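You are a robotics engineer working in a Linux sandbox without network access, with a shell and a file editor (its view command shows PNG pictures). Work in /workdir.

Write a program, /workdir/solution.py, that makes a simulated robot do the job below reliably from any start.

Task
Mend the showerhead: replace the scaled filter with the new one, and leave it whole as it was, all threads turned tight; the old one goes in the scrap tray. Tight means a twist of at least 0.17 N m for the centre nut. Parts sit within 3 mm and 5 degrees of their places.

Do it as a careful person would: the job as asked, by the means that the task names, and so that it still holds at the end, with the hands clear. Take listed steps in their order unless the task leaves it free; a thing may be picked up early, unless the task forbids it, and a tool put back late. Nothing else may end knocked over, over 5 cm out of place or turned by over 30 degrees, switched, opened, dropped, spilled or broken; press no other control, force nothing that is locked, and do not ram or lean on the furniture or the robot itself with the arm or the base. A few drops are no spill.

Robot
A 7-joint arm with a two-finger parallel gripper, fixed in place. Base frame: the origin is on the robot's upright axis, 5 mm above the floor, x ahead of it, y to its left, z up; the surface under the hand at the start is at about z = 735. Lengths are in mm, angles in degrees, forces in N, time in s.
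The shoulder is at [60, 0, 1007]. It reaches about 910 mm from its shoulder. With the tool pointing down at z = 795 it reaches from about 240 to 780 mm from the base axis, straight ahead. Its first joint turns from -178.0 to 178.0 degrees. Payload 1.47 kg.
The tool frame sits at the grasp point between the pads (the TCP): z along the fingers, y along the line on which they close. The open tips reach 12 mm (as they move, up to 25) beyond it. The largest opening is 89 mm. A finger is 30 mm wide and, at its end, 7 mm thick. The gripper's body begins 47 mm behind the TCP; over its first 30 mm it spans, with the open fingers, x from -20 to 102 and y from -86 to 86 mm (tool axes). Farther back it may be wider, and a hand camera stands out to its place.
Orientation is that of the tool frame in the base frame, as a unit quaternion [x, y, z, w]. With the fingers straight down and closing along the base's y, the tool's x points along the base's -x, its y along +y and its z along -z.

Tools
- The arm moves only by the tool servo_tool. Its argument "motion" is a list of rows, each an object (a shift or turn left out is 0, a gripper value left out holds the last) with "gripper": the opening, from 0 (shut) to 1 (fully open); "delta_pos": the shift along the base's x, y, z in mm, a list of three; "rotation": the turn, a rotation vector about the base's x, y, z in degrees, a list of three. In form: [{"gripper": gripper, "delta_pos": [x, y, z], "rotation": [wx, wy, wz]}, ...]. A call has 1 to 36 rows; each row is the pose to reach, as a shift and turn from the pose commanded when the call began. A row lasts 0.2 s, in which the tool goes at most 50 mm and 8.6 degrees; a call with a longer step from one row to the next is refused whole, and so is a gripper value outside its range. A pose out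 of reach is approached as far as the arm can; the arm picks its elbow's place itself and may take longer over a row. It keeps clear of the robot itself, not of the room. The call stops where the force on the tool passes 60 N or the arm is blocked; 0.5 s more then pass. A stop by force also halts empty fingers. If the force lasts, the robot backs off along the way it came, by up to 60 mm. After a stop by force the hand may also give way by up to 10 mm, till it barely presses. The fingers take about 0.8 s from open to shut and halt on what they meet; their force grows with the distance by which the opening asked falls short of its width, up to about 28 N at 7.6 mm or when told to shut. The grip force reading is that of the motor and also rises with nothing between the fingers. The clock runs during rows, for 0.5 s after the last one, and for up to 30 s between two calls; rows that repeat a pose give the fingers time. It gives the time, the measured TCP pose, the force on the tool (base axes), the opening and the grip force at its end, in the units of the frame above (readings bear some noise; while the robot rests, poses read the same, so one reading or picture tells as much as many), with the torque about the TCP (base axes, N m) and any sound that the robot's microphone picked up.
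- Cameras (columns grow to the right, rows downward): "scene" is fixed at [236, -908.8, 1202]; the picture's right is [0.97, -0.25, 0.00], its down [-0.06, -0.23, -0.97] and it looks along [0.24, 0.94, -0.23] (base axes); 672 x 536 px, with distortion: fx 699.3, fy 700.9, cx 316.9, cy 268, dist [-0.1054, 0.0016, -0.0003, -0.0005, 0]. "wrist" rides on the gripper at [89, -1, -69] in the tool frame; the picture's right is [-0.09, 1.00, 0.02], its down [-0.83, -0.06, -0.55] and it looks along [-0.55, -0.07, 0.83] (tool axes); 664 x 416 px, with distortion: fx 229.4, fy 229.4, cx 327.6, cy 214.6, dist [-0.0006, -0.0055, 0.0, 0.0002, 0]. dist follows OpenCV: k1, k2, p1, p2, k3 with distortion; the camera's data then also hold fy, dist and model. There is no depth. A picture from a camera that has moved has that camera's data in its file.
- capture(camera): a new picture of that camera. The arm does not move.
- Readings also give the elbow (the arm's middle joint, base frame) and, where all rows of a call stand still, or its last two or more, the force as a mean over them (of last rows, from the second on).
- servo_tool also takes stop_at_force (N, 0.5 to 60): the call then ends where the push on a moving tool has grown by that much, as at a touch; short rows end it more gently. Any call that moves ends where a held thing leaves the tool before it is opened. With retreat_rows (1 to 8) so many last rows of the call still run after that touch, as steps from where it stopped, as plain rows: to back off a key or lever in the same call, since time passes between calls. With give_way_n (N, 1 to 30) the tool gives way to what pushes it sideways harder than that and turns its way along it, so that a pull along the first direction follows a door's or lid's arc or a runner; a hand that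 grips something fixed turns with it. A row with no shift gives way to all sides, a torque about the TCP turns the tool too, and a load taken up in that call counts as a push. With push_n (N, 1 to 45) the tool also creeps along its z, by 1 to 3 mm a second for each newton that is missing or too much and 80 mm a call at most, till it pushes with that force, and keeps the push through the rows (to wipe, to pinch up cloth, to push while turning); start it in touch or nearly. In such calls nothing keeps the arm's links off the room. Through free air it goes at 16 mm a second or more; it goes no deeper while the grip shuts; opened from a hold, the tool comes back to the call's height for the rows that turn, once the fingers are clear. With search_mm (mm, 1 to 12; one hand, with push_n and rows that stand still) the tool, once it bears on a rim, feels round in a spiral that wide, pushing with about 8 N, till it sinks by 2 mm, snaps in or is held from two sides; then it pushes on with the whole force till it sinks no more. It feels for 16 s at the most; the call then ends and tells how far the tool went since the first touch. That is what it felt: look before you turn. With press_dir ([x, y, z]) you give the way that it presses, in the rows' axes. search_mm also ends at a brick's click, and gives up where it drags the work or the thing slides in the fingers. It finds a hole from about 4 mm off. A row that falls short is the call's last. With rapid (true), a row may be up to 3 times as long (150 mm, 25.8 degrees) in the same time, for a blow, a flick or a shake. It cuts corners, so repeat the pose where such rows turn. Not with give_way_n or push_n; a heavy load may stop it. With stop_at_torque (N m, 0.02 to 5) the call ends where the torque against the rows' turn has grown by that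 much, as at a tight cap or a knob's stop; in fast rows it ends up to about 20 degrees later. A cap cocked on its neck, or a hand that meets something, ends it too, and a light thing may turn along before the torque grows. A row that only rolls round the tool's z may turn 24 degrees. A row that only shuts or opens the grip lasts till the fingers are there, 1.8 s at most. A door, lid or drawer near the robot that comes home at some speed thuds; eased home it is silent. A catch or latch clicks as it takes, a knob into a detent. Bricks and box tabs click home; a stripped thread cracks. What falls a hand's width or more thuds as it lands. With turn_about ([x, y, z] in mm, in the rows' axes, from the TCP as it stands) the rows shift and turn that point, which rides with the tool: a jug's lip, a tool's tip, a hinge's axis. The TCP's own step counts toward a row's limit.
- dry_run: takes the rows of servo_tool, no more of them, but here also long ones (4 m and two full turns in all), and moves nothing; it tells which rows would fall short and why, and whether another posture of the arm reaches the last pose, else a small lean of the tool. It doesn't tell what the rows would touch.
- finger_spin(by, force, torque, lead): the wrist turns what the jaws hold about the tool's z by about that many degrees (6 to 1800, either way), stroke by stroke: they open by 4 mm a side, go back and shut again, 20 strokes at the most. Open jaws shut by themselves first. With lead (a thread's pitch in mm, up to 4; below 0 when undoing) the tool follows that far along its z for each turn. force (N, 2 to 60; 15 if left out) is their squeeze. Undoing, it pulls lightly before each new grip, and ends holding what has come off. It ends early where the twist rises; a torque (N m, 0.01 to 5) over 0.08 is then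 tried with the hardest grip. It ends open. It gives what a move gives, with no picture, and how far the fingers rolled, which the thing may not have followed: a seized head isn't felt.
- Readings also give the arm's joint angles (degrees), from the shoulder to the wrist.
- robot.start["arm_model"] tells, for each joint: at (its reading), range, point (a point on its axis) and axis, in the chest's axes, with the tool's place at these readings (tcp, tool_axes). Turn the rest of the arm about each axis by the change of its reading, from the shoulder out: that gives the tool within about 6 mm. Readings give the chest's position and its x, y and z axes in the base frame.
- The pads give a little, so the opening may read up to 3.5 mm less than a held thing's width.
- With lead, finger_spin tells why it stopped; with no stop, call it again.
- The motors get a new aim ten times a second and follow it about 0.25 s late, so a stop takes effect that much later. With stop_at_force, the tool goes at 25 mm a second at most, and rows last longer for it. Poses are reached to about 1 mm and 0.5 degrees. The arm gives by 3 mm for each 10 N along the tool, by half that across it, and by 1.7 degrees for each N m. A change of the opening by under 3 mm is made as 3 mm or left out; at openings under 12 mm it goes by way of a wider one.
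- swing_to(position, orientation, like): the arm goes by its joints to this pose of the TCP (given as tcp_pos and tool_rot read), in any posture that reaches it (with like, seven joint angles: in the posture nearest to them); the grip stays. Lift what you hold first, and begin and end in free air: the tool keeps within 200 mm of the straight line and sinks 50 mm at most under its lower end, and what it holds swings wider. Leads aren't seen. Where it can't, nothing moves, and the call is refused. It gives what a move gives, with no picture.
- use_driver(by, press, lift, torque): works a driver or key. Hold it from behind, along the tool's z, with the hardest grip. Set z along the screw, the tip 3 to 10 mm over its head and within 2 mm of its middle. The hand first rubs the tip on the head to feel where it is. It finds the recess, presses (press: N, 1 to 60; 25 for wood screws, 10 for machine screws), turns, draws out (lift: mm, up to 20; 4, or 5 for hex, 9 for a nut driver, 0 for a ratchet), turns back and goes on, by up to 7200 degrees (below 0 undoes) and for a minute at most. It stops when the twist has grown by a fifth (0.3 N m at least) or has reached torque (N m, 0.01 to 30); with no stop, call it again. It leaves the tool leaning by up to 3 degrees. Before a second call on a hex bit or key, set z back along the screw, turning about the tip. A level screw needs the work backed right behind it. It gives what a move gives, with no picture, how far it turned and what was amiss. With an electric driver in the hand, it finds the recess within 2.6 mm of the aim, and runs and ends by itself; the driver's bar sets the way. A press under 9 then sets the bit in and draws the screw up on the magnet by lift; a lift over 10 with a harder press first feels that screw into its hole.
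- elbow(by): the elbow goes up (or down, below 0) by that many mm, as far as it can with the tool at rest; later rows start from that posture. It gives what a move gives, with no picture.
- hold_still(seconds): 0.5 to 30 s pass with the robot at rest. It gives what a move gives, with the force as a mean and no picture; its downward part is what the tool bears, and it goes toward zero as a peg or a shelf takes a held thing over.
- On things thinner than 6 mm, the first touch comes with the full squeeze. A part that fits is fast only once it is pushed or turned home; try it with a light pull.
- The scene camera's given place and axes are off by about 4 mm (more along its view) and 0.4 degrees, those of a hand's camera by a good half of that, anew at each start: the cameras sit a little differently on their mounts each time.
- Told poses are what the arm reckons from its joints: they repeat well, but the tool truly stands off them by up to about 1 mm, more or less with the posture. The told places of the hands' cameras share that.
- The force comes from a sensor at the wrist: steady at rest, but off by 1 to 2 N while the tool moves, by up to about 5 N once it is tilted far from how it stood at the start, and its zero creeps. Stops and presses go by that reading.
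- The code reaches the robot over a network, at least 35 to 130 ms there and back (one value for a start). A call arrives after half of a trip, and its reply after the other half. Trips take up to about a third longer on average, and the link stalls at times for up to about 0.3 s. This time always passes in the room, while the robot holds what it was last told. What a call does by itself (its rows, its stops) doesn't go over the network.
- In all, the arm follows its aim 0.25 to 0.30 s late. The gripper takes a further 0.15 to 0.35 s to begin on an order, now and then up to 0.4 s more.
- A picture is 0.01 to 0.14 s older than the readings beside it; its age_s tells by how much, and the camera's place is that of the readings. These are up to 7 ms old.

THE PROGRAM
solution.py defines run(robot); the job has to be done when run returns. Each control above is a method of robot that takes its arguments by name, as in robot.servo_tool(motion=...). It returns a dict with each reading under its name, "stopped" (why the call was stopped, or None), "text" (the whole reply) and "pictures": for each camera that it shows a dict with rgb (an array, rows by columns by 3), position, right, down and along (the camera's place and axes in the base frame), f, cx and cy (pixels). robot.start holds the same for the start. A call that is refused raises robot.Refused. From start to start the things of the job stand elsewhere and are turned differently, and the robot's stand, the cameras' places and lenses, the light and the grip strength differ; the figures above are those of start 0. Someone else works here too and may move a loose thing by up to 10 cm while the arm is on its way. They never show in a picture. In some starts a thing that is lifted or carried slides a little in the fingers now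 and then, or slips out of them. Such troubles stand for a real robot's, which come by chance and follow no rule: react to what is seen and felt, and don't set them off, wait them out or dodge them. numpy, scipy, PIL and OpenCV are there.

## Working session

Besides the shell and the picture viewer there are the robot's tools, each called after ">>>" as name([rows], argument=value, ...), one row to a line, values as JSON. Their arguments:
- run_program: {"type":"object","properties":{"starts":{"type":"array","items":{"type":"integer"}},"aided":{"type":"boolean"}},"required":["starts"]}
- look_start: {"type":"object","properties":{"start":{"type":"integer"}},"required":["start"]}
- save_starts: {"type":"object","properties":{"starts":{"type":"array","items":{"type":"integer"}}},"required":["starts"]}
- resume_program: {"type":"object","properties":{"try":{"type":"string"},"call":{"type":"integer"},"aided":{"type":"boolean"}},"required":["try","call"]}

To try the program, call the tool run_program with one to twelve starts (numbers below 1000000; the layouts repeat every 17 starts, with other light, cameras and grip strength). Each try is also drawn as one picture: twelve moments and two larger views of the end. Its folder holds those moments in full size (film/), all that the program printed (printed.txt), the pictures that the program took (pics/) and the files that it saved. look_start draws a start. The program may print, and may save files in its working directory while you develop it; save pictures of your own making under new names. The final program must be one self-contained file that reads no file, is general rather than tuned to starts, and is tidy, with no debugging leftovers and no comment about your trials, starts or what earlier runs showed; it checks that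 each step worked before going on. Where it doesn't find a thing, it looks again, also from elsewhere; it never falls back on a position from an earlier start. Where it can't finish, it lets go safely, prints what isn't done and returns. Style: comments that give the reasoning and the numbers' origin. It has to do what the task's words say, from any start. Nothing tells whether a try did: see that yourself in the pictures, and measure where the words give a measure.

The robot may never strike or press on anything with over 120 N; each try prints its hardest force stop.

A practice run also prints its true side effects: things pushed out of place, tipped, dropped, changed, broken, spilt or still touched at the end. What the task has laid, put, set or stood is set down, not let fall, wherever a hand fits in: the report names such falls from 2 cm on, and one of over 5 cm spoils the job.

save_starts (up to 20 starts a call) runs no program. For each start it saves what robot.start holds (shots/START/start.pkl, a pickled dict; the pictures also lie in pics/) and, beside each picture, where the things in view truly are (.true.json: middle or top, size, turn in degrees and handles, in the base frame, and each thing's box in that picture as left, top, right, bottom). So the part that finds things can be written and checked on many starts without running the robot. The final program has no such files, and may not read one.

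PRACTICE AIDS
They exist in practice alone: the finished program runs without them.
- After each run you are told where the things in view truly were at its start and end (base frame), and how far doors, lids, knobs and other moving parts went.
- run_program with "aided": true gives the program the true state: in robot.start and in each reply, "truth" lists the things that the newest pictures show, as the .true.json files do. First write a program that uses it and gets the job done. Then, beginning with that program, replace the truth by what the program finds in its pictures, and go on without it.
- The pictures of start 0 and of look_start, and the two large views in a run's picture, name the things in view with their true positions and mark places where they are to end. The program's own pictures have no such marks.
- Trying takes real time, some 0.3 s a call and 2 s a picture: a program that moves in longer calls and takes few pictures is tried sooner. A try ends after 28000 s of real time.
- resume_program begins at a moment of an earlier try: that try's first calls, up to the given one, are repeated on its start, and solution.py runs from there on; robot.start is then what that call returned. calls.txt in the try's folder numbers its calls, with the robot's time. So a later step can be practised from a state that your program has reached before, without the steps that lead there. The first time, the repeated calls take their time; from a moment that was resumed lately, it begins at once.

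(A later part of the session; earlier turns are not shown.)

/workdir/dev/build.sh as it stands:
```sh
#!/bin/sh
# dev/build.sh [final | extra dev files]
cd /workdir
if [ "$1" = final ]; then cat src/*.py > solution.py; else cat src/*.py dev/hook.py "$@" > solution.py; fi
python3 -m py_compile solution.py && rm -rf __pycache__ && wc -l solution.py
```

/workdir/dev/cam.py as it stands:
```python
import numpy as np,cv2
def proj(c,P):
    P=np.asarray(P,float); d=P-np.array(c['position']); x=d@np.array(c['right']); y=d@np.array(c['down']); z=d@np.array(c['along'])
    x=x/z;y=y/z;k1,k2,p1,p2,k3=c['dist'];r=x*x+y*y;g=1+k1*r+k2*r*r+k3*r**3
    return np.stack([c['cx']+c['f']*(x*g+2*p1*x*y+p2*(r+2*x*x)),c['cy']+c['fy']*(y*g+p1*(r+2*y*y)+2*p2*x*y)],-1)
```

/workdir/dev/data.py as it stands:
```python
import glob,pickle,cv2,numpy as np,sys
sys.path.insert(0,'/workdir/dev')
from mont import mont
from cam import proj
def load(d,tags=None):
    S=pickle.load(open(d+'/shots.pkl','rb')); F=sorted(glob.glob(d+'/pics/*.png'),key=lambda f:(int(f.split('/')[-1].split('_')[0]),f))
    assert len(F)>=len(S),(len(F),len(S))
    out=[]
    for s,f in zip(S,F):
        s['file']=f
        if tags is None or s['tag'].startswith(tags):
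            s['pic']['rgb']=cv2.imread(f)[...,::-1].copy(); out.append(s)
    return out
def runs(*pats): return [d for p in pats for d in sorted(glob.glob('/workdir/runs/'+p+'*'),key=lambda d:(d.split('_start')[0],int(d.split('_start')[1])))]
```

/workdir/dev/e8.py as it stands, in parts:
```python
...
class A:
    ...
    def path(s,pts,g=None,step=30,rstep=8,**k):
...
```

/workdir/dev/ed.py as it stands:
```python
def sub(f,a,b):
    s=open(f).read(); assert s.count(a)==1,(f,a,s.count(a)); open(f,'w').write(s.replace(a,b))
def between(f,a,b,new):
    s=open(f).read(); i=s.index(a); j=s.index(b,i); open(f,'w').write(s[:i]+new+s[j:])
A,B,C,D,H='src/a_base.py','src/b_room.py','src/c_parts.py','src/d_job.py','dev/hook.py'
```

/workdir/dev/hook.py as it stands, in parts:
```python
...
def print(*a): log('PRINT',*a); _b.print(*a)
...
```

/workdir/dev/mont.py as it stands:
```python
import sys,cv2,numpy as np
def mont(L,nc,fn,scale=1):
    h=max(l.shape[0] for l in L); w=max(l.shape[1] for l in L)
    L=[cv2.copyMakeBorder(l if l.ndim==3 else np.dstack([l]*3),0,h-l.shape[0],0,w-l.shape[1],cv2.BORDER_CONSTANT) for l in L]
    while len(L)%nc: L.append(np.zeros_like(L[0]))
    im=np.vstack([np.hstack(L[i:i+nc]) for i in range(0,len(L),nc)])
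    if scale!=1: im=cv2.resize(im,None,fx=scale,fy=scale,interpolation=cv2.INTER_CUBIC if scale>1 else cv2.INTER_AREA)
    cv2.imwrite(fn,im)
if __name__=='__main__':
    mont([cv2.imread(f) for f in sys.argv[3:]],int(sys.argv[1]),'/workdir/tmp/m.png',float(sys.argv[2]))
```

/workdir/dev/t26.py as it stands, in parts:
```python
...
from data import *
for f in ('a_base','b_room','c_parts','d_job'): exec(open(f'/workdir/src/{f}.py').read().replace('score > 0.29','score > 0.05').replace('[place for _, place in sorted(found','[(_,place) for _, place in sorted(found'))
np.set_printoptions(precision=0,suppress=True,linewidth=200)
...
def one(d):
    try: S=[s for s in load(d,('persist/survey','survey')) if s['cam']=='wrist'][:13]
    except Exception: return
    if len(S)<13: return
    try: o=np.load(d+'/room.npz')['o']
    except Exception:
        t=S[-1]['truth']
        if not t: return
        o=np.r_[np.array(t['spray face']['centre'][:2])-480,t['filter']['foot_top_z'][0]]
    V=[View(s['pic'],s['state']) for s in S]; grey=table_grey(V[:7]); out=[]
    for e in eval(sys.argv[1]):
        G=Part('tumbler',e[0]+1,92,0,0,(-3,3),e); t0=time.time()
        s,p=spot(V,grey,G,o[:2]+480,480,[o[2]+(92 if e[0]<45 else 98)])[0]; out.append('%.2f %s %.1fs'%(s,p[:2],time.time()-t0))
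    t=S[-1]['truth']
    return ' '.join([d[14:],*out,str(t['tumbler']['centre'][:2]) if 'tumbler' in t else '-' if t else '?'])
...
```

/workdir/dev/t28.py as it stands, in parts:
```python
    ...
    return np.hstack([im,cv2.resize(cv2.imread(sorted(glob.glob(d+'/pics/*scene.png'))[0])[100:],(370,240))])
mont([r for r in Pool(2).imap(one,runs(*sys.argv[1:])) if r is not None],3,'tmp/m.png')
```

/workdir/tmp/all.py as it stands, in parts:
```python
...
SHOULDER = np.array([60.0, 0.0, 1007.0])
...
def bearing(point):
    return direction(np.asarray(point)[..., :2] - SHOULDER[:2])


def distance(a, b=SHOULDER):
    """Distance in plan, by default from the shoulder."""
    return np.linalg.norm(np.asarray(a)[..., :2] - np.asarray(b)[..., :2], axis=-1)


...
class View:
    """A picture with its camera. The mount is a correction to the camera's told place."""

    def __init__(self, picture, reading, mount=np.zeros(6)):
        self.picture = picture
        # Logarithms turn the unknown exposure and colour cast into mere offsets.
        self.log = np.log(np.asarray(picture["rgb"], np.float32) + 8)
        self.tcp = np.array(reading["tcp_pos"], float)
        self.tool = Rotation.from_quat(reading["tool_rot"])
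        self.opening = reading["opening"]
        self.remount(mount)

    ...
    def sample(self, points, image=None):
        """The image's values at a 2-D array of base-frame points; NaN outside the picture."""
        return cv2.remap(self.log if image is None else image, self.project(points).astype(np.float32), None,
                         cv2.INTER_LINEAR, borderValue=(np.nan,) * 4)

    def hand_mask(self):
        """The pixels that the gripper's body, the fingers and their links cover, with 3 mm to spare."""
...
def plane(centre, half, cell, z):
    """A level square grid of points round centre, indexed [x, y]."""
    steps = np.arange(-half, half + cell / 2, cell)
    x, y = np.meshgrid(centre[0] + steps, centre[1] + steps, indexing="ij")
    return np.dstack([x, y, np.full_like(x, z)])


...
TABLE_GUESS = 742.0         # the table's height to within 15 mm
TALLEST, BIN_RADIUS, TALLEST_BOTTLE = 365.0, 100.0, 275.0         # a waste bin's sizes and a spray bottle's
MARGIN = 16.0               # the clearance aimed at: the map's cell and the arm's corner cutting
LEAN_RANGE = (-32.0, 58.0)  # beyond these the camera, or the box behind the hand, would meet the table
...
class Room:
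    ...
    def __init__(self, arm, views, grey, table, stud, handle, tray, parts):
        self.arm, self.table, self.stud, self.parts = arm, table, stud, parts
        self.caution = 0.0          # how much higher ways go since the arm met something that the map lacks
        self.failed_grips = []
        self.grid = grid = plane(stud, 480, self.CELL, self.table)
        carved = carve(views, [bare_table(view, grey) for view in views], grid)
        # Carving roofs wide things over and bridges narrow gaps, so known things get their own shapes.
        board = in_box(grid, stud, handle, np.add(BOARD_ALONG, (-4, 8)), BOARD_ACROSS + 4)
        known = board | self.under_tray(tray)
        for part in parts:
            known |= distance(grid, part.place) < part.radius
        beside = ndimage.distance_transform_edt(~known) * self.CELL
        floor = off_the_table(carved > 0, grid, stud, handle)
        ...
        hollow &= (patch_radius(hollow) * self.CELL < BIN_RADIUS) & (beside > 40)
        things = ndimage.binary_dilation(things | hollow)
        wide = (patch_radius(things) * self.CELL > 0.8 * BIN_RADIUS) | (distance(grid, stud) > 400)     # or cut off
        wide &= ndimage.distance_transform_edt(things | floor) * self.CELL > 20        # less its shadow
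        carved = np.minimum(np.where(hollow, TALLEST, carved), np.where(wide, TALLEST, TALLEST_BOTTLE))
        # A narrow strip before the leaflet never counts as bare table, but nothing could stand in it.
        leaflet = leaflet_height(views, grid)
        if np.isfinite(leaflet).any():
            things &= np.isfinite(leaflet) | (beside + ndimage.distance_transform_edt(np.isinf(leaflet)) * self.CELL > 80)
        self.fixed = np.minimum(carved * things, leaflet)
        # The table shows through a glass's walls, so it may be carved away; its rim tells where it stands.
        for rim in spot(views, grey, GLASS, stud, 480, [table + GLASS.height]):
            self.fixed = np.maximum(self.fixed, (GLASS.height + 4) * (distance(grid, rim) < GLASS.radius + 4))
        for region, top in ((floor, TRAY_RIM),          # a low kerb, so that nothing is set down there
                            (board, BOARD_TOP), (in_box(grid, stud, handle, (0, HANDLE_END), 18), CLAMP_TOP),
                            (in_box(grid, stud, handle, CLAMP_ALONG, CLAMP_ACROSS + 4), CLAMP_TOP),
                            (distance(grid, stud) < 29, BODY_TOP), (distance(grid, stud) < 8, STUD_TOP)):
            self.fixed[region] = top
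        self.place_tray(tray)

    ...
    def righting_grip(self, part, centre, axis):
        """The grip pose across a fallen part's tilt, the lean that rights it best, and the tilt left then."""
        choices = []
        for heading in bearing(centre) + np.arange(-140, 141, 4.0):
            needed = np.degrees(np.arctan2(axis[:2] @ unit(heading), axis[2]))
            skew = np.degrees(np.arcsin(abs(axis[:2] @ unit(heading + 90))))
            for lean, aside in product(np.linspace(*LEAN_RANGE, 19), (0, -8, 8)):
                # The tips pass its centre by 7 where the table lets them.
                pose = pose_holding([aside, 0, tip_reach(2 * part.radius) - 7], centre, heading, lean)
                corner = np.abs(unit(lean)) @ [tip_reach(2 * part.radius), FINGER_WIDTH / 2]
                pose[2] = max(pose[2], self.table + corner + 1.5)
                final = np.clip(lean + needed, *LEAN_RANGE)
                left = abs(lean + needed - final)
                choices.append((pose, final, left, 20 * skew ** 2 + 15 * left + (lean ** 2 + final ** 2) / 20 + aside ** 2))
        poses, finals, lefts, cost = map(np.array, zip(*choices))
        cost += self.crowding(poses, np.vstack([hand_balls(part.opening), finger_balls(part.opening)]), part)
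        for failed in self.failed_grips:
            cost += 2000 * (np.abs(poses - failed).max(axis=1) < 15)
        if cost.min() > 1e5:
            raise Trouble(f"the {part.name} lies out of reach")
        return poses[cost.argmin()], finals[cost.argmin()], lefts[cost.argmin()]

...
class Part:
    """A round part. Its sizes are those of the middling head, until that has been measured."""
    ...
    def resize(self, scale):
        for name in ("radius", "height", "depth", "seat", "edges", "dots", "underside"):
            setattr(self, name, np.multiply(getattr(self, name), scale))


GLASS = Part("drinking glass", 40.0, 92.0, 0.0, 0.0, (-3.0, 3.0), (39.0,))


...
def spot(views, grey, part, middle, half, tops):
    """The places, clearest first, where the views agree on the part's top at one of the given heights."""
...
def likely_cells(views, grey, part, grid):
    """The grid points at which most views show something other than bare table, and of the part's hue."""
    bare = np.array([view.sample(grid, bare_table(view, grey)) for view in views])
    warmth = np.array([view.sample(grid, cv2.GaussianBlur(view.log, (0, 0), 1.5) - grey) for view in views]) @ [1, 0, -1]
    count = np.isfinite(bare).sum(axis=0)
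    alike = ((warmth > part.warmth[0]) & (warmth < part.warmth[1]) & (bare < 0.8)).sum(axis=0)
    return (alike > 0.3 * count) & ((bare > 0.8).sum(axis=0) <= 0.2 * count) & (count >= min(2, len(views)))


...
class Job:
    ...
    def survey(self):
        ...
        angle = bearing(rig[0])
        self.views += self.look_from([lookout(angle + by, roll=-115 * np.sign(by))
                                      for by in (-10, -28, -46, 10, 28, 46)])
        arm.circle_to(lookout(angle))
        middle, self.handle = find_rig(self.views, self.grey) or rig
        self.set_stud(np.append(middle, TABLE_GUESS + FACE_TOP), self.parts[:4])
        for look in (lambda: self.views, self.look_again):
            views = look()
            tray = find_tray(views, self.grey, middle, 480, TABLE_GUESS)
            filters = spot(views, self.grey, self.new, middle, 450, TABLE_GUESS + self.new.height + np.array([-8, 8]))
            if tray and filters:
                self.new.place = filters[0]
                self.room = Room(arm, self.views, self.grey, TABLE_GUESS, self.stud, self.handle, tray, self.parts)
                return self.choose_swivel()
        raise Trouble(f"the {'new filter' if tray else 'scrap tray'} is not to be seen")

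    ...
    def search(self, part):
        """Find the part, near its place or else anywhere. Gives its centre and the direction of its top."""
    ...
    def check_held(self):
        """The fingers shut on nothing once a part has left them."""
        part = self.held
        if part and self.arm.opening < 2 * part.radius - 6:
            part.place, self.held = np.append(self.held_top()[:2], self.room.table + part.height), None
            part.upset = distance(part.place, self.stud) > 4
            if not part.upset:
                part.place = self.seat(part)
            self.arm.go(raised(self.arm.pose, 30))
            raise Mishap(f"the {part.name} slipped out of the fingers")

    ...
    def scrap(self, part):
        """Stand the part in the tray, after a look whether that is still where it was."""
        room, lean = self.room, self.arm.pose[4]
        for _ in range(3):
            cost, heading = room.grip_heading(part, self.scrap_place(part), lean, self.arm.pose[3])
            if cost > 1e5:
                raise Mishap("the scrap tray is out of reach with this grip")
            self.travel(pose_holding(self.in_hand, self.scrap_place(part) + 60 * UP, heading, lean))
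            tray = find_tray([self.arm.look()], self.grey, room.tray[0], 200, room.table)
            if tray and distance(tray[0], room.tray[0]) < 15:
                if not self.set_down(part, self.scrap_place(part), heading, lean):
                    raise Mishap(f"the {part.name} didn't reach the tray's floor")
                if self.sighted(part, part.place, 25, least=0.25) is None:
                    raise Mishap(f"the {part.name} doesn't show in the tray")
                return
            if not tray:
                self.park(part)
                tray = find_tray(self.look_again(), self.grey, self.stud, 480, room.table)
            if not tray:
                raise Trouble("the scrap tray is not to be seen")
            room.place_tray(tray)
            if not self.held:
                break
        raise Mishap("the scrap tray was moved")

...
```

```bash
cd /workdir && python3 - <<'E'
exec(open('dev/ed.py').read())
sub(C,'''GLASS = Part("drinking glass", 40.0, 92.0, 0.0, 0.0, (-3.0, 3.0), (39.0,))
''','''FAINT_THINGS = (Part("drinking glass", 40.0, 92.0, 0.0, 0.0, (-3.0, 3.0), (39.0,)),
                Part("toilet roll", 56.0, 98.0, 0.0, 0.0, (-3.0, 3.0), (55.5, 21.0)))
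''')
sub(B,'''        # The table shows through a glass's walls, so it may be carved away; its rim tells where it stands.
        for rim in spot(views, grey, GLASS, stud, 480, [table + GLASS.height]):
            self.fixed = np.maximum(self.fixed, (GLASS.height + 4) * (distance(grid, rim) < GLASS.radius + 4))
''','''        # Clear or plain white walls may pass for table and be carved away, but a round rim still shows.
        for thing in FAINT_THINGS:
            for top in spot(views, grey, thing, stud, MAP_HALF, [table + thing.height]):
                self.fixed = np.maximum(self.fixed, (thing.height + 4) * (distance(grid, top) < thing.radius + 4))
''')
sub(B,'''            things &= np.isfinite(leaflet) | (beside + ndimage.distance_transform_edt(np.isinf(leaflet)) * self.CELL > 80)
''','''            strip = beside + ndimage.distance_transform_edt(np.isinf(leaflet)) * self.CELL
            things &= np.isfinite(leaflet) | (strip > 80)
''')
sub(B,'''                choices.append((pose, final, left, 20 * skew ** 2 + 15 * left + (lean ** 2 + final ** 2) / 20 + aside ** 2))
''','''                cost = 20 * skew ** 2 + 15 * left + (lean ** 2 + final ** 2) / 20 + aside ** 2
                choices.append((pose, final, left, cost))
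''')
sub(C,'''    warmth = np.array([view.sample(grid, cv2.GaussianBlur(view.log, (0, 0), 1.5) - grey) for view in views]) @ [1, 0, -1]
    count = np.isfinite(bare).sum(axis=0)
''','''    colours = np.array([view.sample(grid, cv2.GaussianBlur(view.log, (0, 0), 1.5) - grey) for view in views])
    warmth, count = colours @ [1, 0, -1], np.isfinite(bare).sum(axis=0)
''')
sub(B,'plane(stud, 480, self.CELL','plane(stud, MAP_HALF, self.CELL')
sub(B,'''MARGIN = 16.0 ''','''MAP_HALF = 480.0            # how far the map reaches each way from the stud
MARGIN = 16.0 ''')
sub(D,'middle, 480, TABLE_GUESS','middle, MAP_HALF, TABLE_GUESS')
sub(D,'self.stud, 480, room.table','self.stud, MAP_HALF, room.table')
E
awk 'length>120{print FILENAME":"FNR": "length}' src/*.py; dev/build.sh; mkdir -p bak/029 && cp src/*.py bak/029/
```

```text
1627 solution.py
```

>>> run_program(starts=[117,124,125,126,127,128,129,130,131,132,133,134])

```text
start 117: the program ran to its end; ended at 883 s after 543 calls; force stops 0; side effects: none; picture: runs/029_start117/film.png
truly, at the start (base frame, mm): filter middle [558.0, 357.0, 754.0], turned 154.0 degrees; spray face middle [533.0, 244.0, 803.0], turned -91.0 degrees; centre nut middle [533.0, 244.0, 825.0], turned 120.0 degrees; scrap top [664.0, -25.0, 745.0], turned -87.0 degrees; junior shampoo bottle middle [387.0, 241.0, 843.0], turned 106.0 degrees
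truly, at the end (base frame, mm): spray face middle [533.0, 244.0, 803.0], turned -89.0 degrees; centre nut middle [533.0, 244.0, 824.0], turned -9.0 degrees; scaled filter middle [664.0, -23.0, 758.0], turned -91.0 degrees; scrap top [664.0, -25.0, 745.0], turned -87.0 degrees; junior shampoo bottle middle [387.0, 241.0, 843.0], turned 106.0 degrees; leaflet middle [774.0, 356.0, 884.0], turned -93.0 degrees; scrap tray middle [664.0, -25.0, 753.0], turned -87.0 degrees
The centre nut is down on the face and tight at 0.32 N m.
The showerhead is mended.

start 124: the program ran to its end; ended at 815 s after 513 calls; force stops 0; side effects: none; picture: runs/029_start124/film.png
truly, at the start (base frame, mm): filter middle [491.0, 596.0, 761.0], turned 42.0 degrees; spray face middle [541.0, 388.0, 812.0], turned -75.0 degrees; centre nut middle [541.0, 388.0, 836.0], turned -94.0 degrees; scrap top [746.0, 150.0, 751.0], turned -80.0 degrees; shower gel bottle middle [371.0, 377.0, 839.0], turned 114.0 degrees
truly, at the end (base frame, mm): spray face middle [541.0, 389.0, 812.0], turned -75.0 degrees; centre nut middle [541.0, 388.0, 834.0], turned 148.0 degrees; scaled filter middle [748.0, 151.0, 765.0], turned -75.0 degrees; scrap top [746.0, 150.0, 751.0], turned -80.0 degrees; shower gel bottle middle [371.0, 377.0, 839.0], turned 114.0 degrees; leaflet middle [792.0, 566.0, 873.0], turned -72.0 degrees; scrap tray middle [746.0, 150.0, 759.0], turned -80.0 degrees
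The centre nut is down on the face and tight at 0.38 N m.
The showerhead is mended.

start 125: the program ran to its end; ended at 714 s after 445 calls; force stops 0; side effects: none; picture: runs/029_start125/film.png
truly, at the start (base frame, mm): filter middle [687.0, -298.0, 748.0], turned 24.0 degrees; spray face middle [508.0, -358.0, 798.0], turned -139.0 degrees; centre nut middle [508.0, -358.0, 821.0], turned 175.0 degrees; scrap top [407.0, -648.0, 739.0], turned -134.0 degrees; spray bottle middle [306.0, -321.0, 870.0], turned 1.0 degrees
truly, at the end (base frame, mm): spray face middle [509.0, -358.0, 798.0], turned -140.0 degrees; centre nut middle [508.0, -358.0, 820.0], turned -11.0 degrees; scaled filter middle [405.0, -643.0, 752.0], turned -140.0 degrees; scrap top [407.0, -648.0, 739.0], turned -134.0 degrees; spray bottle middle [306.0, -321.0, 870.0], turned 1.0 degrees; leaflet middle [806.0, -532.0, 874.0], turned -143.0 degrees; scrap tray middle [407.0, -648.0, 747.0], turned -134.0 degrees
The centre nut is down on the face and tight at 0.38 N m.
The showerhead is mended.

start 126: the program ran to its end; ended at 810 s after 496 calls; force stops 0; side effects: none; picture: runs/029_start126/film.png
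truly, at the start (base frame, mm): filter middle [476.0, 479.0, 752.0], turned -162.0 degrees; spray face middle [581.0, 363.0, 799.0], turned -82.0 degrees; centre nut middle [581.0, 363.0, 821.0], turned -116.0 degrees; scrap top [739.0, 118.0, 743.0], turned -70.0 degrees; toilet roll middle [665.0, -155.0, 788.0], turned 35.0 degrees
truly, at the end (base frame, mm): spray face middle [582.0, 363.0, 799.0], turned -83.0 degrees; centre nut middle [581.0, 363.0, 820.0], turned 9.0 degrees; scaled filter middle [739.0, 116.0, 756.0], turned -82.0 degrees; scrap top [739.0, 118.0, 743.0], turned -70.0 degrees; leaflet middle [787.0, 519.0, 877.0], turned -97.0 degrees; scrap tray middle [739.0, 118.0, 751.0], turned -70.0 degrees
The centre nut is down on the face and tight at 0.37 N m.
The showerhead is mended.

start 127: the program ran to its end; ended at 738 s after 457 calls; force stops 0; side effects: none; picture: runs/029_start127/film.png
truly, at the start (base frame, mm): filter middle [490.0, 219.0, 748.0], turned 131.0 degrees; spray face middle [593.0, 90.0, 797.0], turned -93.0 degrees; centre nut middle [593.0, 90.0, 819.0], turned -169.0 degrees; scrap top [705.0, -170.0, 739.0], turned -107.0 degrees
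truly, at the end (base frame, mm): spray face middle [594.0, 90.0, 797.0], turned -93.0 degrees; centre nut middle [593.0, 90.0, 818.0], turned -14.0 degrees; scaled filter middle [706.0, -170.0, 752.0], turned -93.0 degrees; scrap top [705.0, -170.0, 739.0], turned -107.0 degrees; toilet roll middle [627.0, 307.0, 784.0], turned 19.0 degrees; scrap tray middle [705.0, -170.0, 747.0], turned -107.0 degrees; leaflet middle [943.0, 143.0, 869.0], turned -89.0 degrees
The centre nut is down on the face and tight at 0.44 N m.
The showerhead is mended.

start 128: the program ran to its end; ended at 788 s after 492 calls; force stops 0; side effects: none; picture: runs/029_start128/film.png
truly, at the start (base frame, mm): filter middle [332.0, 577.0, 748.0], turned -81.0 degrees; spray face middle [471.0, 471.0, 798.0], turned -77.0 degrees; centre nut middle [471.0, 471.0, 822.0], turned -6.0 degrees; scrap top [670.0, 242.0, 738.0], turned -86.0 degrees; emptied perforated bin middle [246.0, 762.0, 914.0], turned -85.0 degrees
truly, at the end (base frame, mm): spray face middle [472.0, 472.0, 798.0], turned -76.0 degrees; centre nut middle [471.0, 471.0, 820.0], turned 177.0 degrees; scaled filter middle [670.0, 241.0, 752.0], turned -76.0 degrees; scrap top [670.0, 242.0, 738.0], turned -86.0 degrees; leaflet middle [792.0, 497.0, 868.0], turned -72.0 degrees; emptied perforated bin middle [246.0, 762.0, 914.0], turned -85.0 degrees; scrap tray middle [670.0, 242.0, 746.0], turned -86.0 degrees
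The centre nut is down on the face and tight at 0.36 N m.
The showerhead is mended.

start 129: the program ran to its end; ended at 952 s after 593 calls; force stops 0; side effects: none; picture: runs/029_start129/film.png
truly, at the start (base frame, mm): filter middle [695.0, 262.0, 749.0], turned 77.0 degrees; spray face middle [579.0, 270.0, 799.0], turned -92.0 degrees; centre nut middle [579.0, 270.0, 820.0], turned -92.0 degrees; scrap top [683.0, 21.0, 739.0], turned -105.0 degrees; toilet roll middle [368.0, 173.0, 784.0], turned 86.0 degrees
truly, at the end (base frame, mm): spray face middle [579.0, 270.0, 799.0], turned -66.0 degrees; centre nut middle [579.0, 270.0, 820.0], turned 135.0 degrees; scaled filter middle [681.0, 24.0, 753.0], turned -92.0 degrees; scrap top [683.0, 21.0, 739.0], turned -105.0 degrees; toilet roll middle [368.0, 173.0, 784.0], turned 86.0 degrees; leaflet middle [908.0, 258.0, 868.0], turned -91.0 degrees; scrap tray middle [683.0, 21.0, 747.0], turned -105.0 degrees
Mishap: the spray face slipped out of the fingers.
Mishap: the spreader disc slipped out of the fingers.
The centre nut is down on the face and tight at 0.40 N m.
The showerhead is mended.

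start 130: the program ran to its end; ended at 823 s after 520 calls; force stops 0; side effects: none; picture: runs/029_start130/film.png
truly, at the start (base frame, mm): filter middle [674.0, 330.0, 758.0], turned -172.0 degrees; spray face middle [632.0, 222.0, 807.0], turned -102.0 degrees; centre nut middle [632.0, 222.0, 829.0], turned 114.0 degrees; scrap top [709.0, -65.0, 749.0], turned -118.0 degrees; tumbler middle [480.0, 34.0, 791.0], turned -71.0 degrees
truly, at the end (base frame, mm): spray face middle [631.0, 222.0, 807.0], turned -102.0 degrees; centre nut middle [632.0, 222.0, 828.0], turned 64.0 degrees; scaled filter middle [707.0, -66.0, 762.0], turned -101.0 degrees; scrap top [709.0, -65.0, 749.0], turned -118.0 degrees; tumbler middle [480.0, 34.0, 791.0], turned -71.0 degrees; leaflet middle [908.0, 296.0, 879.0], turned -115.0 degrees; scrap tray middle [709.0, -65.0, 757.0], turned -118.0 degrees
Mishap: the spreader disc slipped out of the fingers.
The centre nut is down on the face and tight at 0.39 N m.
The showerhead is mended.

start 131: the program ran to its end; ended at 849 s after 539 calls; force stops 0; side effects: none; picture: runs/029_start131/film.png
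truly, at the start (base frame, mm): filter middle [638.0, -349.0, 757.0], turned -148.0 degrees; spray face middle [389.0, -452.0, 806.0], turned -120.0 degrees; centre nut middle [389.0, -452.0, 827.0], turned -120.0 degrees; scrap top [527.0, -495.0, 748.0], turned -77.0 degrees; spray bottle middle [287.0, -271.0, 878.0], turned -68.0 degrees
truly, at the end (base frame, mm): spray face middle [389.0, -452.0, 806.0], turned -110.0 degrees; centre nut middle [389.0, -452.0, 827.0], turned 3.0 degrees; scaled filter middle [528.0, -498.0, 761.0], turned -119.0 degrees; scrap top [527.0, -495.0, 748.0], turned -77.0 degrees; spray bottle middle [287.0, -271.0, 878.0], turned -68.0 degrees; scrap tray middle [527.0, -495.0, 756.0], turned -77.0 degrees; tumbler middle [490.0, -270.0, 790.0], turned -113.0 degrees; leaflet middle [675.0, -623.0, 875.0], turned -123.0 degrees
Mishap: the spray face has slid in the fingers.
Mishap: the spray face has slid in the fingers.
The centre nut is down on the face and tight at 0.42 N m.
The showerhead is mended.

start 132: the program ran to its end; ended at 873 s after 523 calls; force stops 0; side effects: none; picture: runs/029_start132/film.png
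truly, at the start (base frame, mm): filter middle [587.0, 349.0, 750.0], turned -47.0 degrees; spray face middle [535.0, 221.0, 797.0], turned -75.0 degrees; centre nut middle [535.0, 221.0, 817.0], turned 32.0 degrees; scrap top [743.0, -14.0, 740.0], turned -76.0 degrees; toilet roll middle [473.0, -78.0, 786.0], turned 110.0 degrees
truly, at the end (base frame, mm): spray face middle [536.0, 221.0, 797.0], turned -76.0 degrees; centre nut middle [535.0, 221.0, 817.0], turned 163.0 degrees; scaled filter middle [740.0, -12.0, 753.0], turned -75.0 degrees; scrap top [743.0, -14.0, 740.0], turned -76.0 degrees; toilet roll middle [473.0, -78.0, 786.0], turned 110.0 degrees; scrap tray middle [743.0, -14.0, 748.0], turned -76.0 degrees; leaflet middle [920.0, 235.0, 871.0], turned -83.0 degrees
The centre nut is down on the face and tight at 0.48 N m.
The showerhead is mended.

start 133: the program ran to its end; ended at 869 s after 545 calls; force stops 0; side effects: none; picture: runs/029_start133/film.png
truly, at the start (base frame, mm): filter middle [459.0, 130.0, 748.0], turned -126.0 degrees; spray face middle [607.0, 269.0, 798.0], turned -99.0 degrees; centre nut middle [607.0, 269.0, 820.0], turned 10.0 degrees; scrap top [745.0, 273.0, 738.0], turned 160.0 degrees; tumbler middle [419.0, 346.0, 780.0], turned 9.0 degrees
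truly, at the end (base frame, mm): spray face middle [606.0, 269.0, 798.0], turned -99.0 degrees; centre nut middle [607.0, 269.0, 820.0], turned 98.0 degrees; scaled filter middle [742.0, 271.0, 752.0], turned -99.0 degrees; scrap top [745.0, 273.0, 738.0], turned 160.0 degrees; scrap tray middle [745.0, 273.0, 747.0], turned 160.0 degrees; tumbler middle [419.0, 346.0, 780.0], turned 9.0 degrees; tumbler middle [693.0, 55.0, 780.0], turned 146.0 degrees; leaflet middle [988.0, 202.0, 864.0], turned -94.0 degrees
The centre nut is down on the face and tight at 0.40 N m.
The showerhead is mended.

start 134: the program ran to its end; ended at 840 s after 529 calls; force stops 0; side effects: none; picture: runs/029_start134/film.png
truly, at the start (base frame, mm): filter middle [558.0, 357.0, 754.0], turned 154.0 degrees; spray face middle [533.0, 244.0, 803.0], turned -91.0 degrees; centre nut middle [533.0, 244.0, 825.0], turned 120.0 degrees; scrap top [664.0, -25.0, 745.0], turned -87.0 degrees; junior shampoo bottle middle [387.0, 241.0, 843.0], turned 106.0 degrees; tumbler middle [437.0, 459.0, 787.0], turned -1.0 degrees; leaflet middle [774.0, 356.0, 884.0], turned -93.0 degrees
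truly, at the end (base frame, mm): spray face middle [534.0, 245.0, 803.0], turned -91.0 degrees; centre nut middle [533.0, 244.0, 824.0], turned -92.0 degrees; scaled filter middle [666.0, -22.0, 758.0], turned -90.0 degrees; scrap top [664.0, -25.0, 745.0], turned -87.0 degrees; junior shampoo bottle middle [387.0, 241.0, 843.0], turned 106.0 degrees; leaflet middle [774.0, 356.0, 884.0], turned -93.0 degrees; tumbler middle [437.0, 459.0, 787.0], turned -1.0 degrees; scrap tray middle [664.0, -25.0, 753.0], turned -87.0 degrees
The centre nut is down on the face and tight at 0.41 N m.
The showerhead is mended.
```

```bash
cd /workdir; python3 - <<'E'
exec(open('dev/ed.py').read())
sub(D,'''            part.upset = distance(part.place, self.stud) > 4
''','''            part.turned += self.arm.pose[3]
            part.upset = distance(part.place, self.stud) > 4
''')
E
grep -E "slid|release spray|choose_grip spray|PRINT" runs/029_start131/log.txt | cut -c1-200; for d in runs/029_*; do echo -n "${d#runs/029_start} "; grep SUM $d/log.txt | cut -c5-140; done; grep -h "^slid" runs/02[289]_*/log.txt | awk '{print $NF}' | cut -c1-3 | sort -n | uniq -c | tr '\n' ';'
python3 - <<'E'
import sys; sys.path.insert(0,'dev')
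from data import *
S=load('runs/029_start131')
L=[]
for i,s in enumerate(S):
  if i>44 and (s['tag'].endswith('take') or s['tag'].endswith('line_up')):
    im=S[i]['pic']['rgb'][...,::-1][200:416,200:470].copy(); cv2.putText(im,str(i)+s['tag'][-12:],(2,14),0,.5,(0,255,255)); L.append(im)
mont(L[2:8],6,'tmp/m.png')
E
```

```text
choose_grip spray face [ 388.8  -452.08  827.03  -53.97    0.  ] roll 0
release spray face [ 196.73 -536.2   772.05] over table 0.85 over seat [-192.07  -84.12  -48.6 ] in hand [-0.13  0.    6.25] t 405.9
slid new filter 0.0
slid spreader disc 0.0
choose_grip spray face [ 196.59 -535.77  777.59  -53.97    0.  ] roll 22
slid spray face 0.7211102550927979
PRINT Mishap: the spray face has slid in the fingers.
release spray face [ 197.07 -536.27  771.1 ] over table -0.10 over seat [-191.73  -84.19  -49.55] in hand [-0.28  0.    8.5 ] t 570.5
choose_grip spray face [ 197.19 -535.56  777.59  -53.97    0.  ] roll 22
slid spray face 4.25205832509386
PRINT Mishap: the spray face has slid in the fingers.
release spray face [ 196.87 -536.68  774.7 ] over table 3.50 over seat [-191.93  -84.6   -45.95] in hand [-0.27  0.    6.  ] t 598.9
choose_grip spray face [ 196.81 -536.74  777.59  -53.97    0.  ] roll 22
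slid spray face 0.0
release spray face [ 388.91 -452.33  819.7 ] over table 48.50 over seat [ 0.11 -0.24 -0.95] in hand [-0.35  0.    6.3 ] t 632.1
PRINT The centre nut is down on the face and tight at 0.42 N m.
PRINT The showerhead is mended.
117 calls 543 t 883.1 j [ 54.  26.  15. 119.] swivel 0 elbow 40 F 8 tw 23 [0.15, 0.07, 0.24, 0.37, 0.35, 0.32, 0.28]
124 calls 513 t 814.9 j [ 66.  34.  23. 119.] swivel 0 elbow 66 F 11 tw 8 [0.1, 0.18, 0.24, 0.3, 0.37, 0.38, 0.43]
125 calls 445 t 714.1 j [ 65.  39.  20. 121.] swivel 0 elbow 61 F 9 tw 6 [0.13, 0.1, 0.24, 0.35, 0.38, 0.43]
126 calls 496 t 809.9 j [ 59.  28.  19. 119.] swivel 0 elbow 52 F 6 tw 22 [0.24, 0.18, 0.17, 0.11, 0.23, 0.4, 0.37]
127 calls 457 t 737.7 j [ 33.  29.  11. 119.] swivel 0 elbow 31 F 8 tw 8 [0.18, 0.22, 0.32, 0.32, 0.36, 0.44, 0.48]
128 calls 492 t 788.3 j [ 88.  32.  23. 117.] swivel 0 elbow 65 F 9 tw 8 [0.2, 0.27, 0.2, 0.31, 0.38, 0.36, 0.33]
129 calls 593 t 951.5 j [ 55.  45.  23. 119.] swivel 0 elbow 92 F 11 tw 7 [0.14, 0.17, 0.27, 0.26, 0.37, 0.41, 0.4]
130 calls 520 t 822.9 j [ 58.  30.  20. 117.] swivel 0 elbow 60 F 7 tw 24 [0.26, 0.19, 0.15, 0.1, 0.24, 0.39, 0.43]
131 calls 539 t 848.9 j [ 72.  41.  24. 117.] swivel 0 elbow 80 F 30 tw 11 [0.32, 0.29, 0.21, 0.18, 0.41, 0.42, 0.48]
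132 calls 523 t 873.2 j [ 52.  26.  20. 119.] swivel 0 elbow 55 F 10 tw 10 [0.16, 0.39, 0.42, 0.28, 0.56, 0.48, 0.38]
133 calls 545 t 868.8 j [ 66.  32.  22. 116.] swivel 0 elbow 64 F 8 tw 18 [0.25, 0.23, 0.14, 0.26, 0.35, 0.4, 0.49]
134 calls 529 t 839.5 j [ 62.  26.  15. 137.] swivel 0 elbow 41 F 7 tw 7 [0.17, 0.25, 0.25, 0.29, 0.37, 0.41, 0.42]
     91 0.0;      7 0.2;      1 0.7;      1 4.2;
```

View /workdir/tmp/m.png

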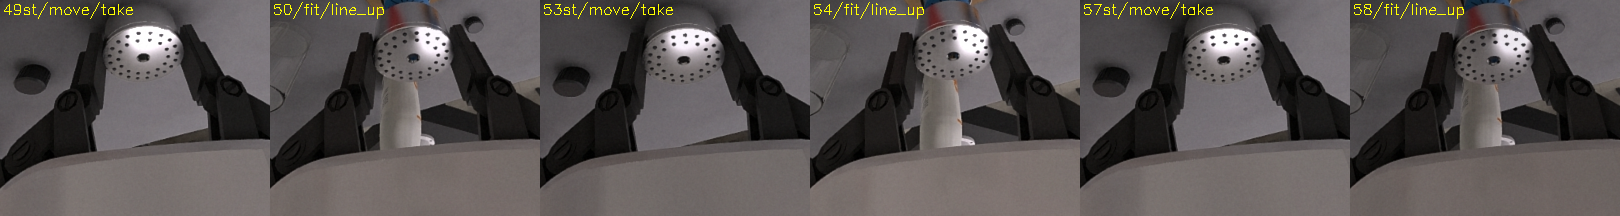

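```bash
cd /workdir && cat > dev/force.py <<'E'
import sys,re,numpy as np
sys.path.insert(0,'dev')
from data import runs
for d in runs(*sys.argv[2:]):
    L=open(d+'/mycalls.txt').read().split('\n')
    for i,l in enumerate(L):
        m=re.search(r' F (\[.*?\])',l)
        if m and np.linalg.norm(eval(m.group(1)))>float(sys.argv[1]): print(d[14:],l[:200])
E
python3 dev/force.py 12 028 029; grep -n "slid spray face 0.72" -B16 runs/029_start131/mycalls.txt | cut -c1-220
```

```text
028_start114 21 serv circle_to/look_from 27.2 (([365.,528.3,1180.,60.,15.]),([7.8,-7.3,12.6])) F [-2.9, -27.0, 2.4] Tz -0.6 o 88.8 j3 50.7
028_start114 22 hold look_from/survey 28.3  F [-3.3, -27.1, 2.2] Tz -0.62 o 88.8 j3 50.7 mean force: [-3.37, -27.07, 2.19]
028_start121 169 serv thread_holds/unscrew 262.1 (([599.1,146.8,861.,95.2,0.]),([-0.1,0.9,-6.4])) F [9.6, 5.1, -10.8] Tz -0.02 o 24.5 j3 19.5
029_start131 21 serv circle_to/look_from 27.4 (([365.,528.3,1180.,60.,15.]),([11.,-11.,13.])) F [-1.8, -28.2, 2.0] Tz -0.86 o 88.8 j3 53.5
029_start131 22 hold look_from/survey 28.5  F [-1.3, -30.2, 1.2] Tz -0.92 o 88.8 j3 53.5 mean force: [-1.52, -30.1, 1.21]
351-344 serv release/fit 537.1 (([388.7,-451.7,875.5,-53.9,0.2]),([-0.6,0.4,1.3])) F [-0.4, 0.3, -0.6] Tz 0.01 o 56.8 j3 -19.6
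352-# release spreader disc [ 388.91 -451.91  815.33] over table 63.60 over seat [ 0.11  0.17 -0.98] in hand [-0.11  0.   16.97] t 537.1
353-345 hold sighted/fit 538.1  F [-0.3, 0.5, -0.4] Tz 0.01 o 56.8 j3 -19.6 mean force: [-0.29, 0.41, -0.42]
354-# fit_top pic47 sighted/fit spreader disc [ 389.63 -452.52  816.31] off [ 0.83 -0.44] k 1.000 s 0.60 
355-# choose_grip spray face [ 196.59 -535.77  777.59  -53.97    0.  ] roll 22
356-347 serv grip/travel 539.6 (([388.7,-451.7,875.5,-53.9,0.2]),([-0.3,0.2,1.3])) F [-0.4, 0.4, -0.4] Tz 0.01 o 72.8 j3 -19.6 mean force: [-0.3, 0.4, -0.42]
357-348 serv travel/approach 544.5 (([196.6,-535.8,822.6,-54.,0.]),([-0.3,-0.3,1.8])) F [-0.3, 0.3, -0.4] Tz 0.01 o 72.8 j3 -23.2
358-349 hold sighted/approach 545.5  F [-0.2, 0.5, -0.5] Tz 0.01 o 72.8 j3 -23.2 mean force: [-0.29, 0.3, -0.42]
359-# fit_top pic48 sighted/approach spray face [ 196.86 -535.84  771.2 ] off [ 0.27 -0.06] k 1.000 s 0.70 
360-351 serv grasp/take 546.4 (([196.9,-535.8,800.7,-54.,0.]),([0.2,-0.2,1.8])) F [-0.4, 0.4, -0.3] Tz 0.01 o 72.8 j3 -22.3
361-352 serv feel/grasp 548.6 (([196.9,-535.8,777.6,-54.,0.]),([-0.1,-0.5,2.])) F [-0.3, 0.1, 0.0] Tz 0.02 o 72.8 j3 -21.3
362-353 serv grip/grasp 550.5 (([196.9,-535.8,777.6,-54.,0.]),([-0.1,-0.4,2.1])) F [-0.1, 0.3, 0.0] Tz 0.01 o 55.5 j3 -21.4 mean force: [-0.15, 0.23, -0.02]
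363-354 hold take/move 551.5  F [-0.1, 0.3, -0.1] Tz 0.02 o 55.5 j3 -21.4 mean force: [-0.06, 0.25, -0.03]
364-356 serv lift/take 553.0 (([196.9,-535.8,802.6,-54.,0.]),([0.1,0.3,1.8])) F [-0.7, 0.3, -0.6] Tz 0.01 o 55.5 j3 -22.4
365-357 serv travel/line_up 557.8 (([389.,-452.3,882.4,-54.,0.]),([0.1,-0.1,1.4])) F [-0.3, 0.4, -0.8] Tz 0.02 o 55.2 j3 -20.0
366-358 hold line_up/fit 558.9  F [-0.2, 0.4, -0.8] Tz 0.01 o 55.2 j3 -20.0 mean force: [-0.23, 0.37, -0.62]
367:# slid spray face 0.7211102550927979
```

```bash
cd /workdir; sed -n 1,30p runs/029_start131/mycalls.txt | cut -c1-150 | grep -v hold; python3 - <<'E'
import sys; sys.path.insert(0,'dev')
from data import *
S=load('runs/029_start131')
L=[cv2.resize(S[i]['pic']['rgb'][...,::-1],(560,360)) for i in (0,1,5,6,7,8)]
mont(L,3,'tmp/m.png')
E
```

```text
1 serv survey/persist 1.2 (([42.8,-524.,1180.,-180.1,0.]),([0.5,0.2,-0.6])) F [0.2, -0.2, -0.2] Tz 0.0 o 88.8 j3 -2.4
2 swin swing_to/survey 3.7  F [0.0, 0.0, 0.3] Tz 0.01 o 88.8 j3 2.6
3 serv circle_to/look_from 6.7 (([365.,-528.3,1180.,-60.,15.]),([-0.6,-0.6,0.6])) F [0.3, -0.2, -0.3] Tz 0.0 o 88.8 j3 12.6
6 serv circle_to/look_from 10.0 (([527.3,-392.1,1180.,-40.,15.]),([0.1,-0.4,0.7])) F [0.4, 0.0, -0.4] Tz 0.0 o 88.8 j3 18.8
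9 serv circle_to/look_from 13.5 (([633.2,-208.6,1180.,-20.,15.]),([-0.2,-1.2,0.1])) F [0.4, -0.2, 0.0] Tz 0.01 o 88.8 j3 24.8
12 serv circle_to/look_from 17.1 (([670.,0.,1180.,0.,15.]),([0.1,-0.3,0.4])) F [0.4, 0.0, -0.3] Tz 0.0 o 88.8 j3 34.2
15 serv circle_to/look_from 20.6 (([633.2,208.6,1180.,20.,15.]),([0.1,-0.7,0.1])) F [0.4, 0.0, -0.5] Tz 0.01 o 88.8 j3 39.0
18 serv circle_to/look_from 24.1 (([527.3,392.1,1180.,40.,15.]),([-0.1,-0.6,0.3])) F [0.6, 0.2, 0.2] Tz 0.02 o 88.8 j3 47.3
21 serv circle_to/look_from 27.4 (([365.,528.3,1180.,60.,15.]),([11.,-11.,13.])) F [-1.8, -28.2, 2.0] Tz -0.86 o 88.8 j3 53.5
# find_rig (array([ 390., -450.]), 240)
24 serv circle_to/look_from 38.3 (([527.4,-261.4,1183.7,52.3,5.5]),([-11.7,10.8,-13.1])) F [0.0, -0.1, 0.2] Tz 0.02 o 88.8 j3 36.5
27 serv circle_to/look_from 43.6 (([133.2,-504.7,1180.,33.3,0.]),([-0.1,-0.5,0.7])) F [0.3, 0.0, 0.0] Tz 0.01 o 88.8 j3 16.9
30 serv circle_to/look_from 46.5 (([-26.3,-502.6,1180.,15.3,0.]),([0.,0.1,0.3])) F [0.1, -0.2, 0.1] Tz 0.0 o 88.8 j3 6.4
33 serv circle_to/look_from 53.0 (([428.4,-352.6,1180.,-158.7,0.]),([0.8,0.5,0.3])) F [-0.4, -0.2, -0.2] Tz 0.01 o 88.8 j3 12.6
36 serv circle_to/look_from 55.9 (([519.4,-221.5,1180.,-140.7,0.]),([0.,-0.7,0.3])) F [0.0, 0.0, 0.4] Tz 0.01 o 88.8 j3 19.2
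39 serv circle_to/look_from 58.8 (([565.3,-68.7,1180.,-122.7,0.]),([0.9,-0.4,0.1])) F [0.0, -0.2, -0.1] Tz 0.01 o 88.8 j3 30.3
42 serv circle_to/survey 63.8 (([361.6,-411.3,1180.,-53.7,0.]),([0.8,-0.4,-0.1])) F [-0.1, 0.0, 0.1] Tz 0.01 o 88.8 j3 21.4
```

View /workdir/tmp/m.png

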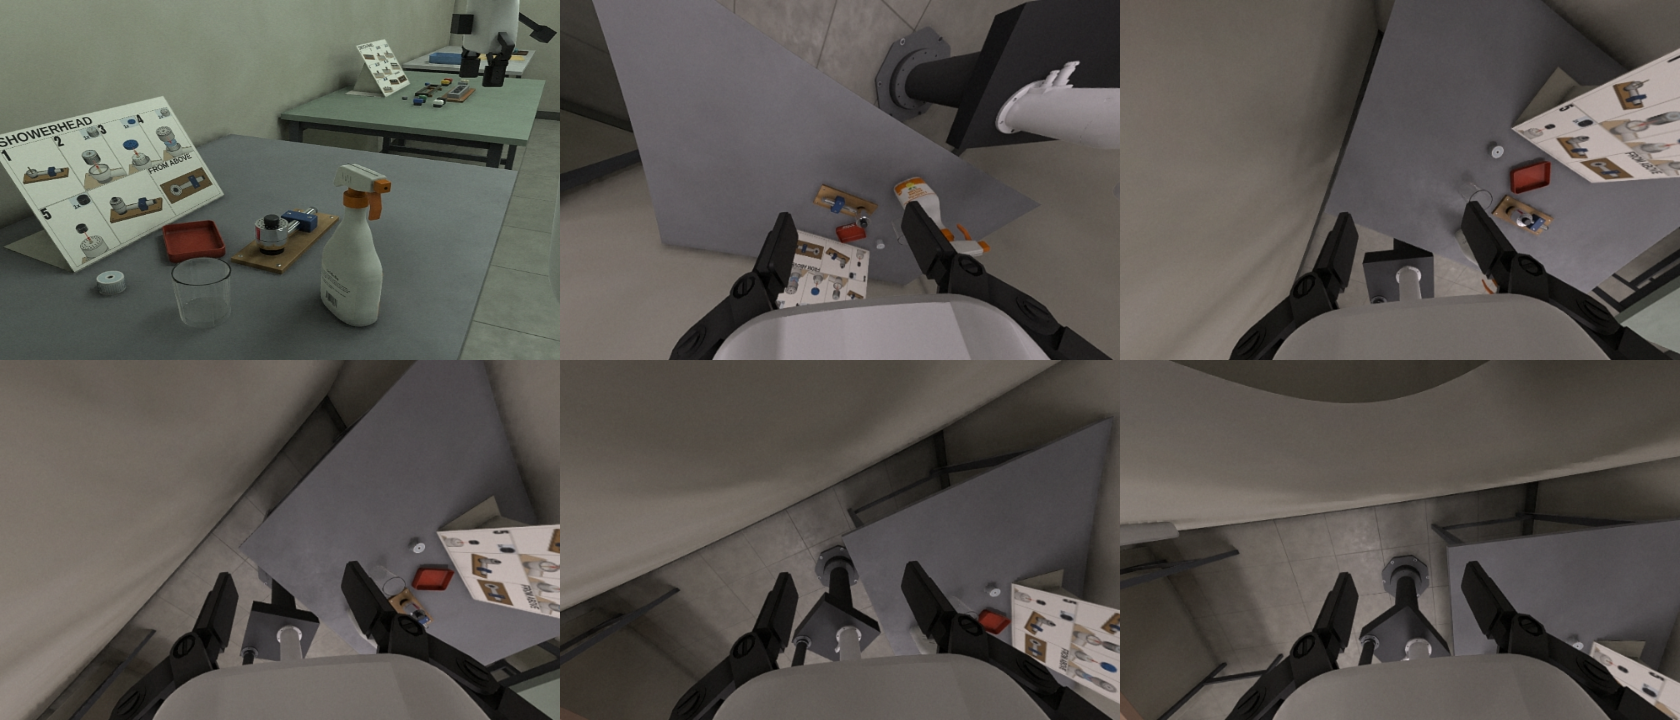

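```bash
cd /workdir && cat > dev/t30.py <<'E'
import sys,time; sys.path.insert(0,'/workdir/dev')
from data import *
for f in ('a_base','b_room','c_parts','d_job'): exec(open(f'/workdir/src/{f}.py').read())
import warnings; warnings.simplefilter('ignore')
L={}
for d in runs('028','029'):
    n=int(d.split('start')[1])%17
    if n in L: continue
    A=load(d,('persist/survey','survey','__init__')); S=[s for s in A if s['cam']=='wrist' and 'survey' in s['tag']][:13]; o=np.load(d+'/room.npz')['o']
    V=[View(s['pic'],s['state']) for s in S]; g=plane((300,0),1200,8,o[2])
    im=np.nanmedian([v.sample(g,np.where(v.hand_mask()[...,None],np.nan,v.log)) for v in V],axis=0)
    im=np.uint8(np.clip(np.nan_to_num(np.exp(im))*1.4,0,255))[::-1,::-1,::-1].copy()
    px=lambda p:(int(150-p[1]/8),int(150-(p[0]-300)/8))
    cv2.circle(im,px(SHOULDER),int(740/8),(0,255,0),1)
    st=pickle.load(open(d+'/shots.pkl','rb'))[0]['state']; cv2.circle(im,px(st['tcp_pos']),3,(0,255,255),-1)
    cv2.putText(im,'%d b%.0f s%.0f r%.0f'%(n,bearing(o+480),bearing(st['tcp_pos']),distance(st['tcp_pos'])),(4,290),0,.5,(0,255,255),1); L[n]=im
mont([L[k] for k in sorted(L)],6,'tmp/m.png')
E
python3 dev/t30.py
```

```text
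(no output)
```

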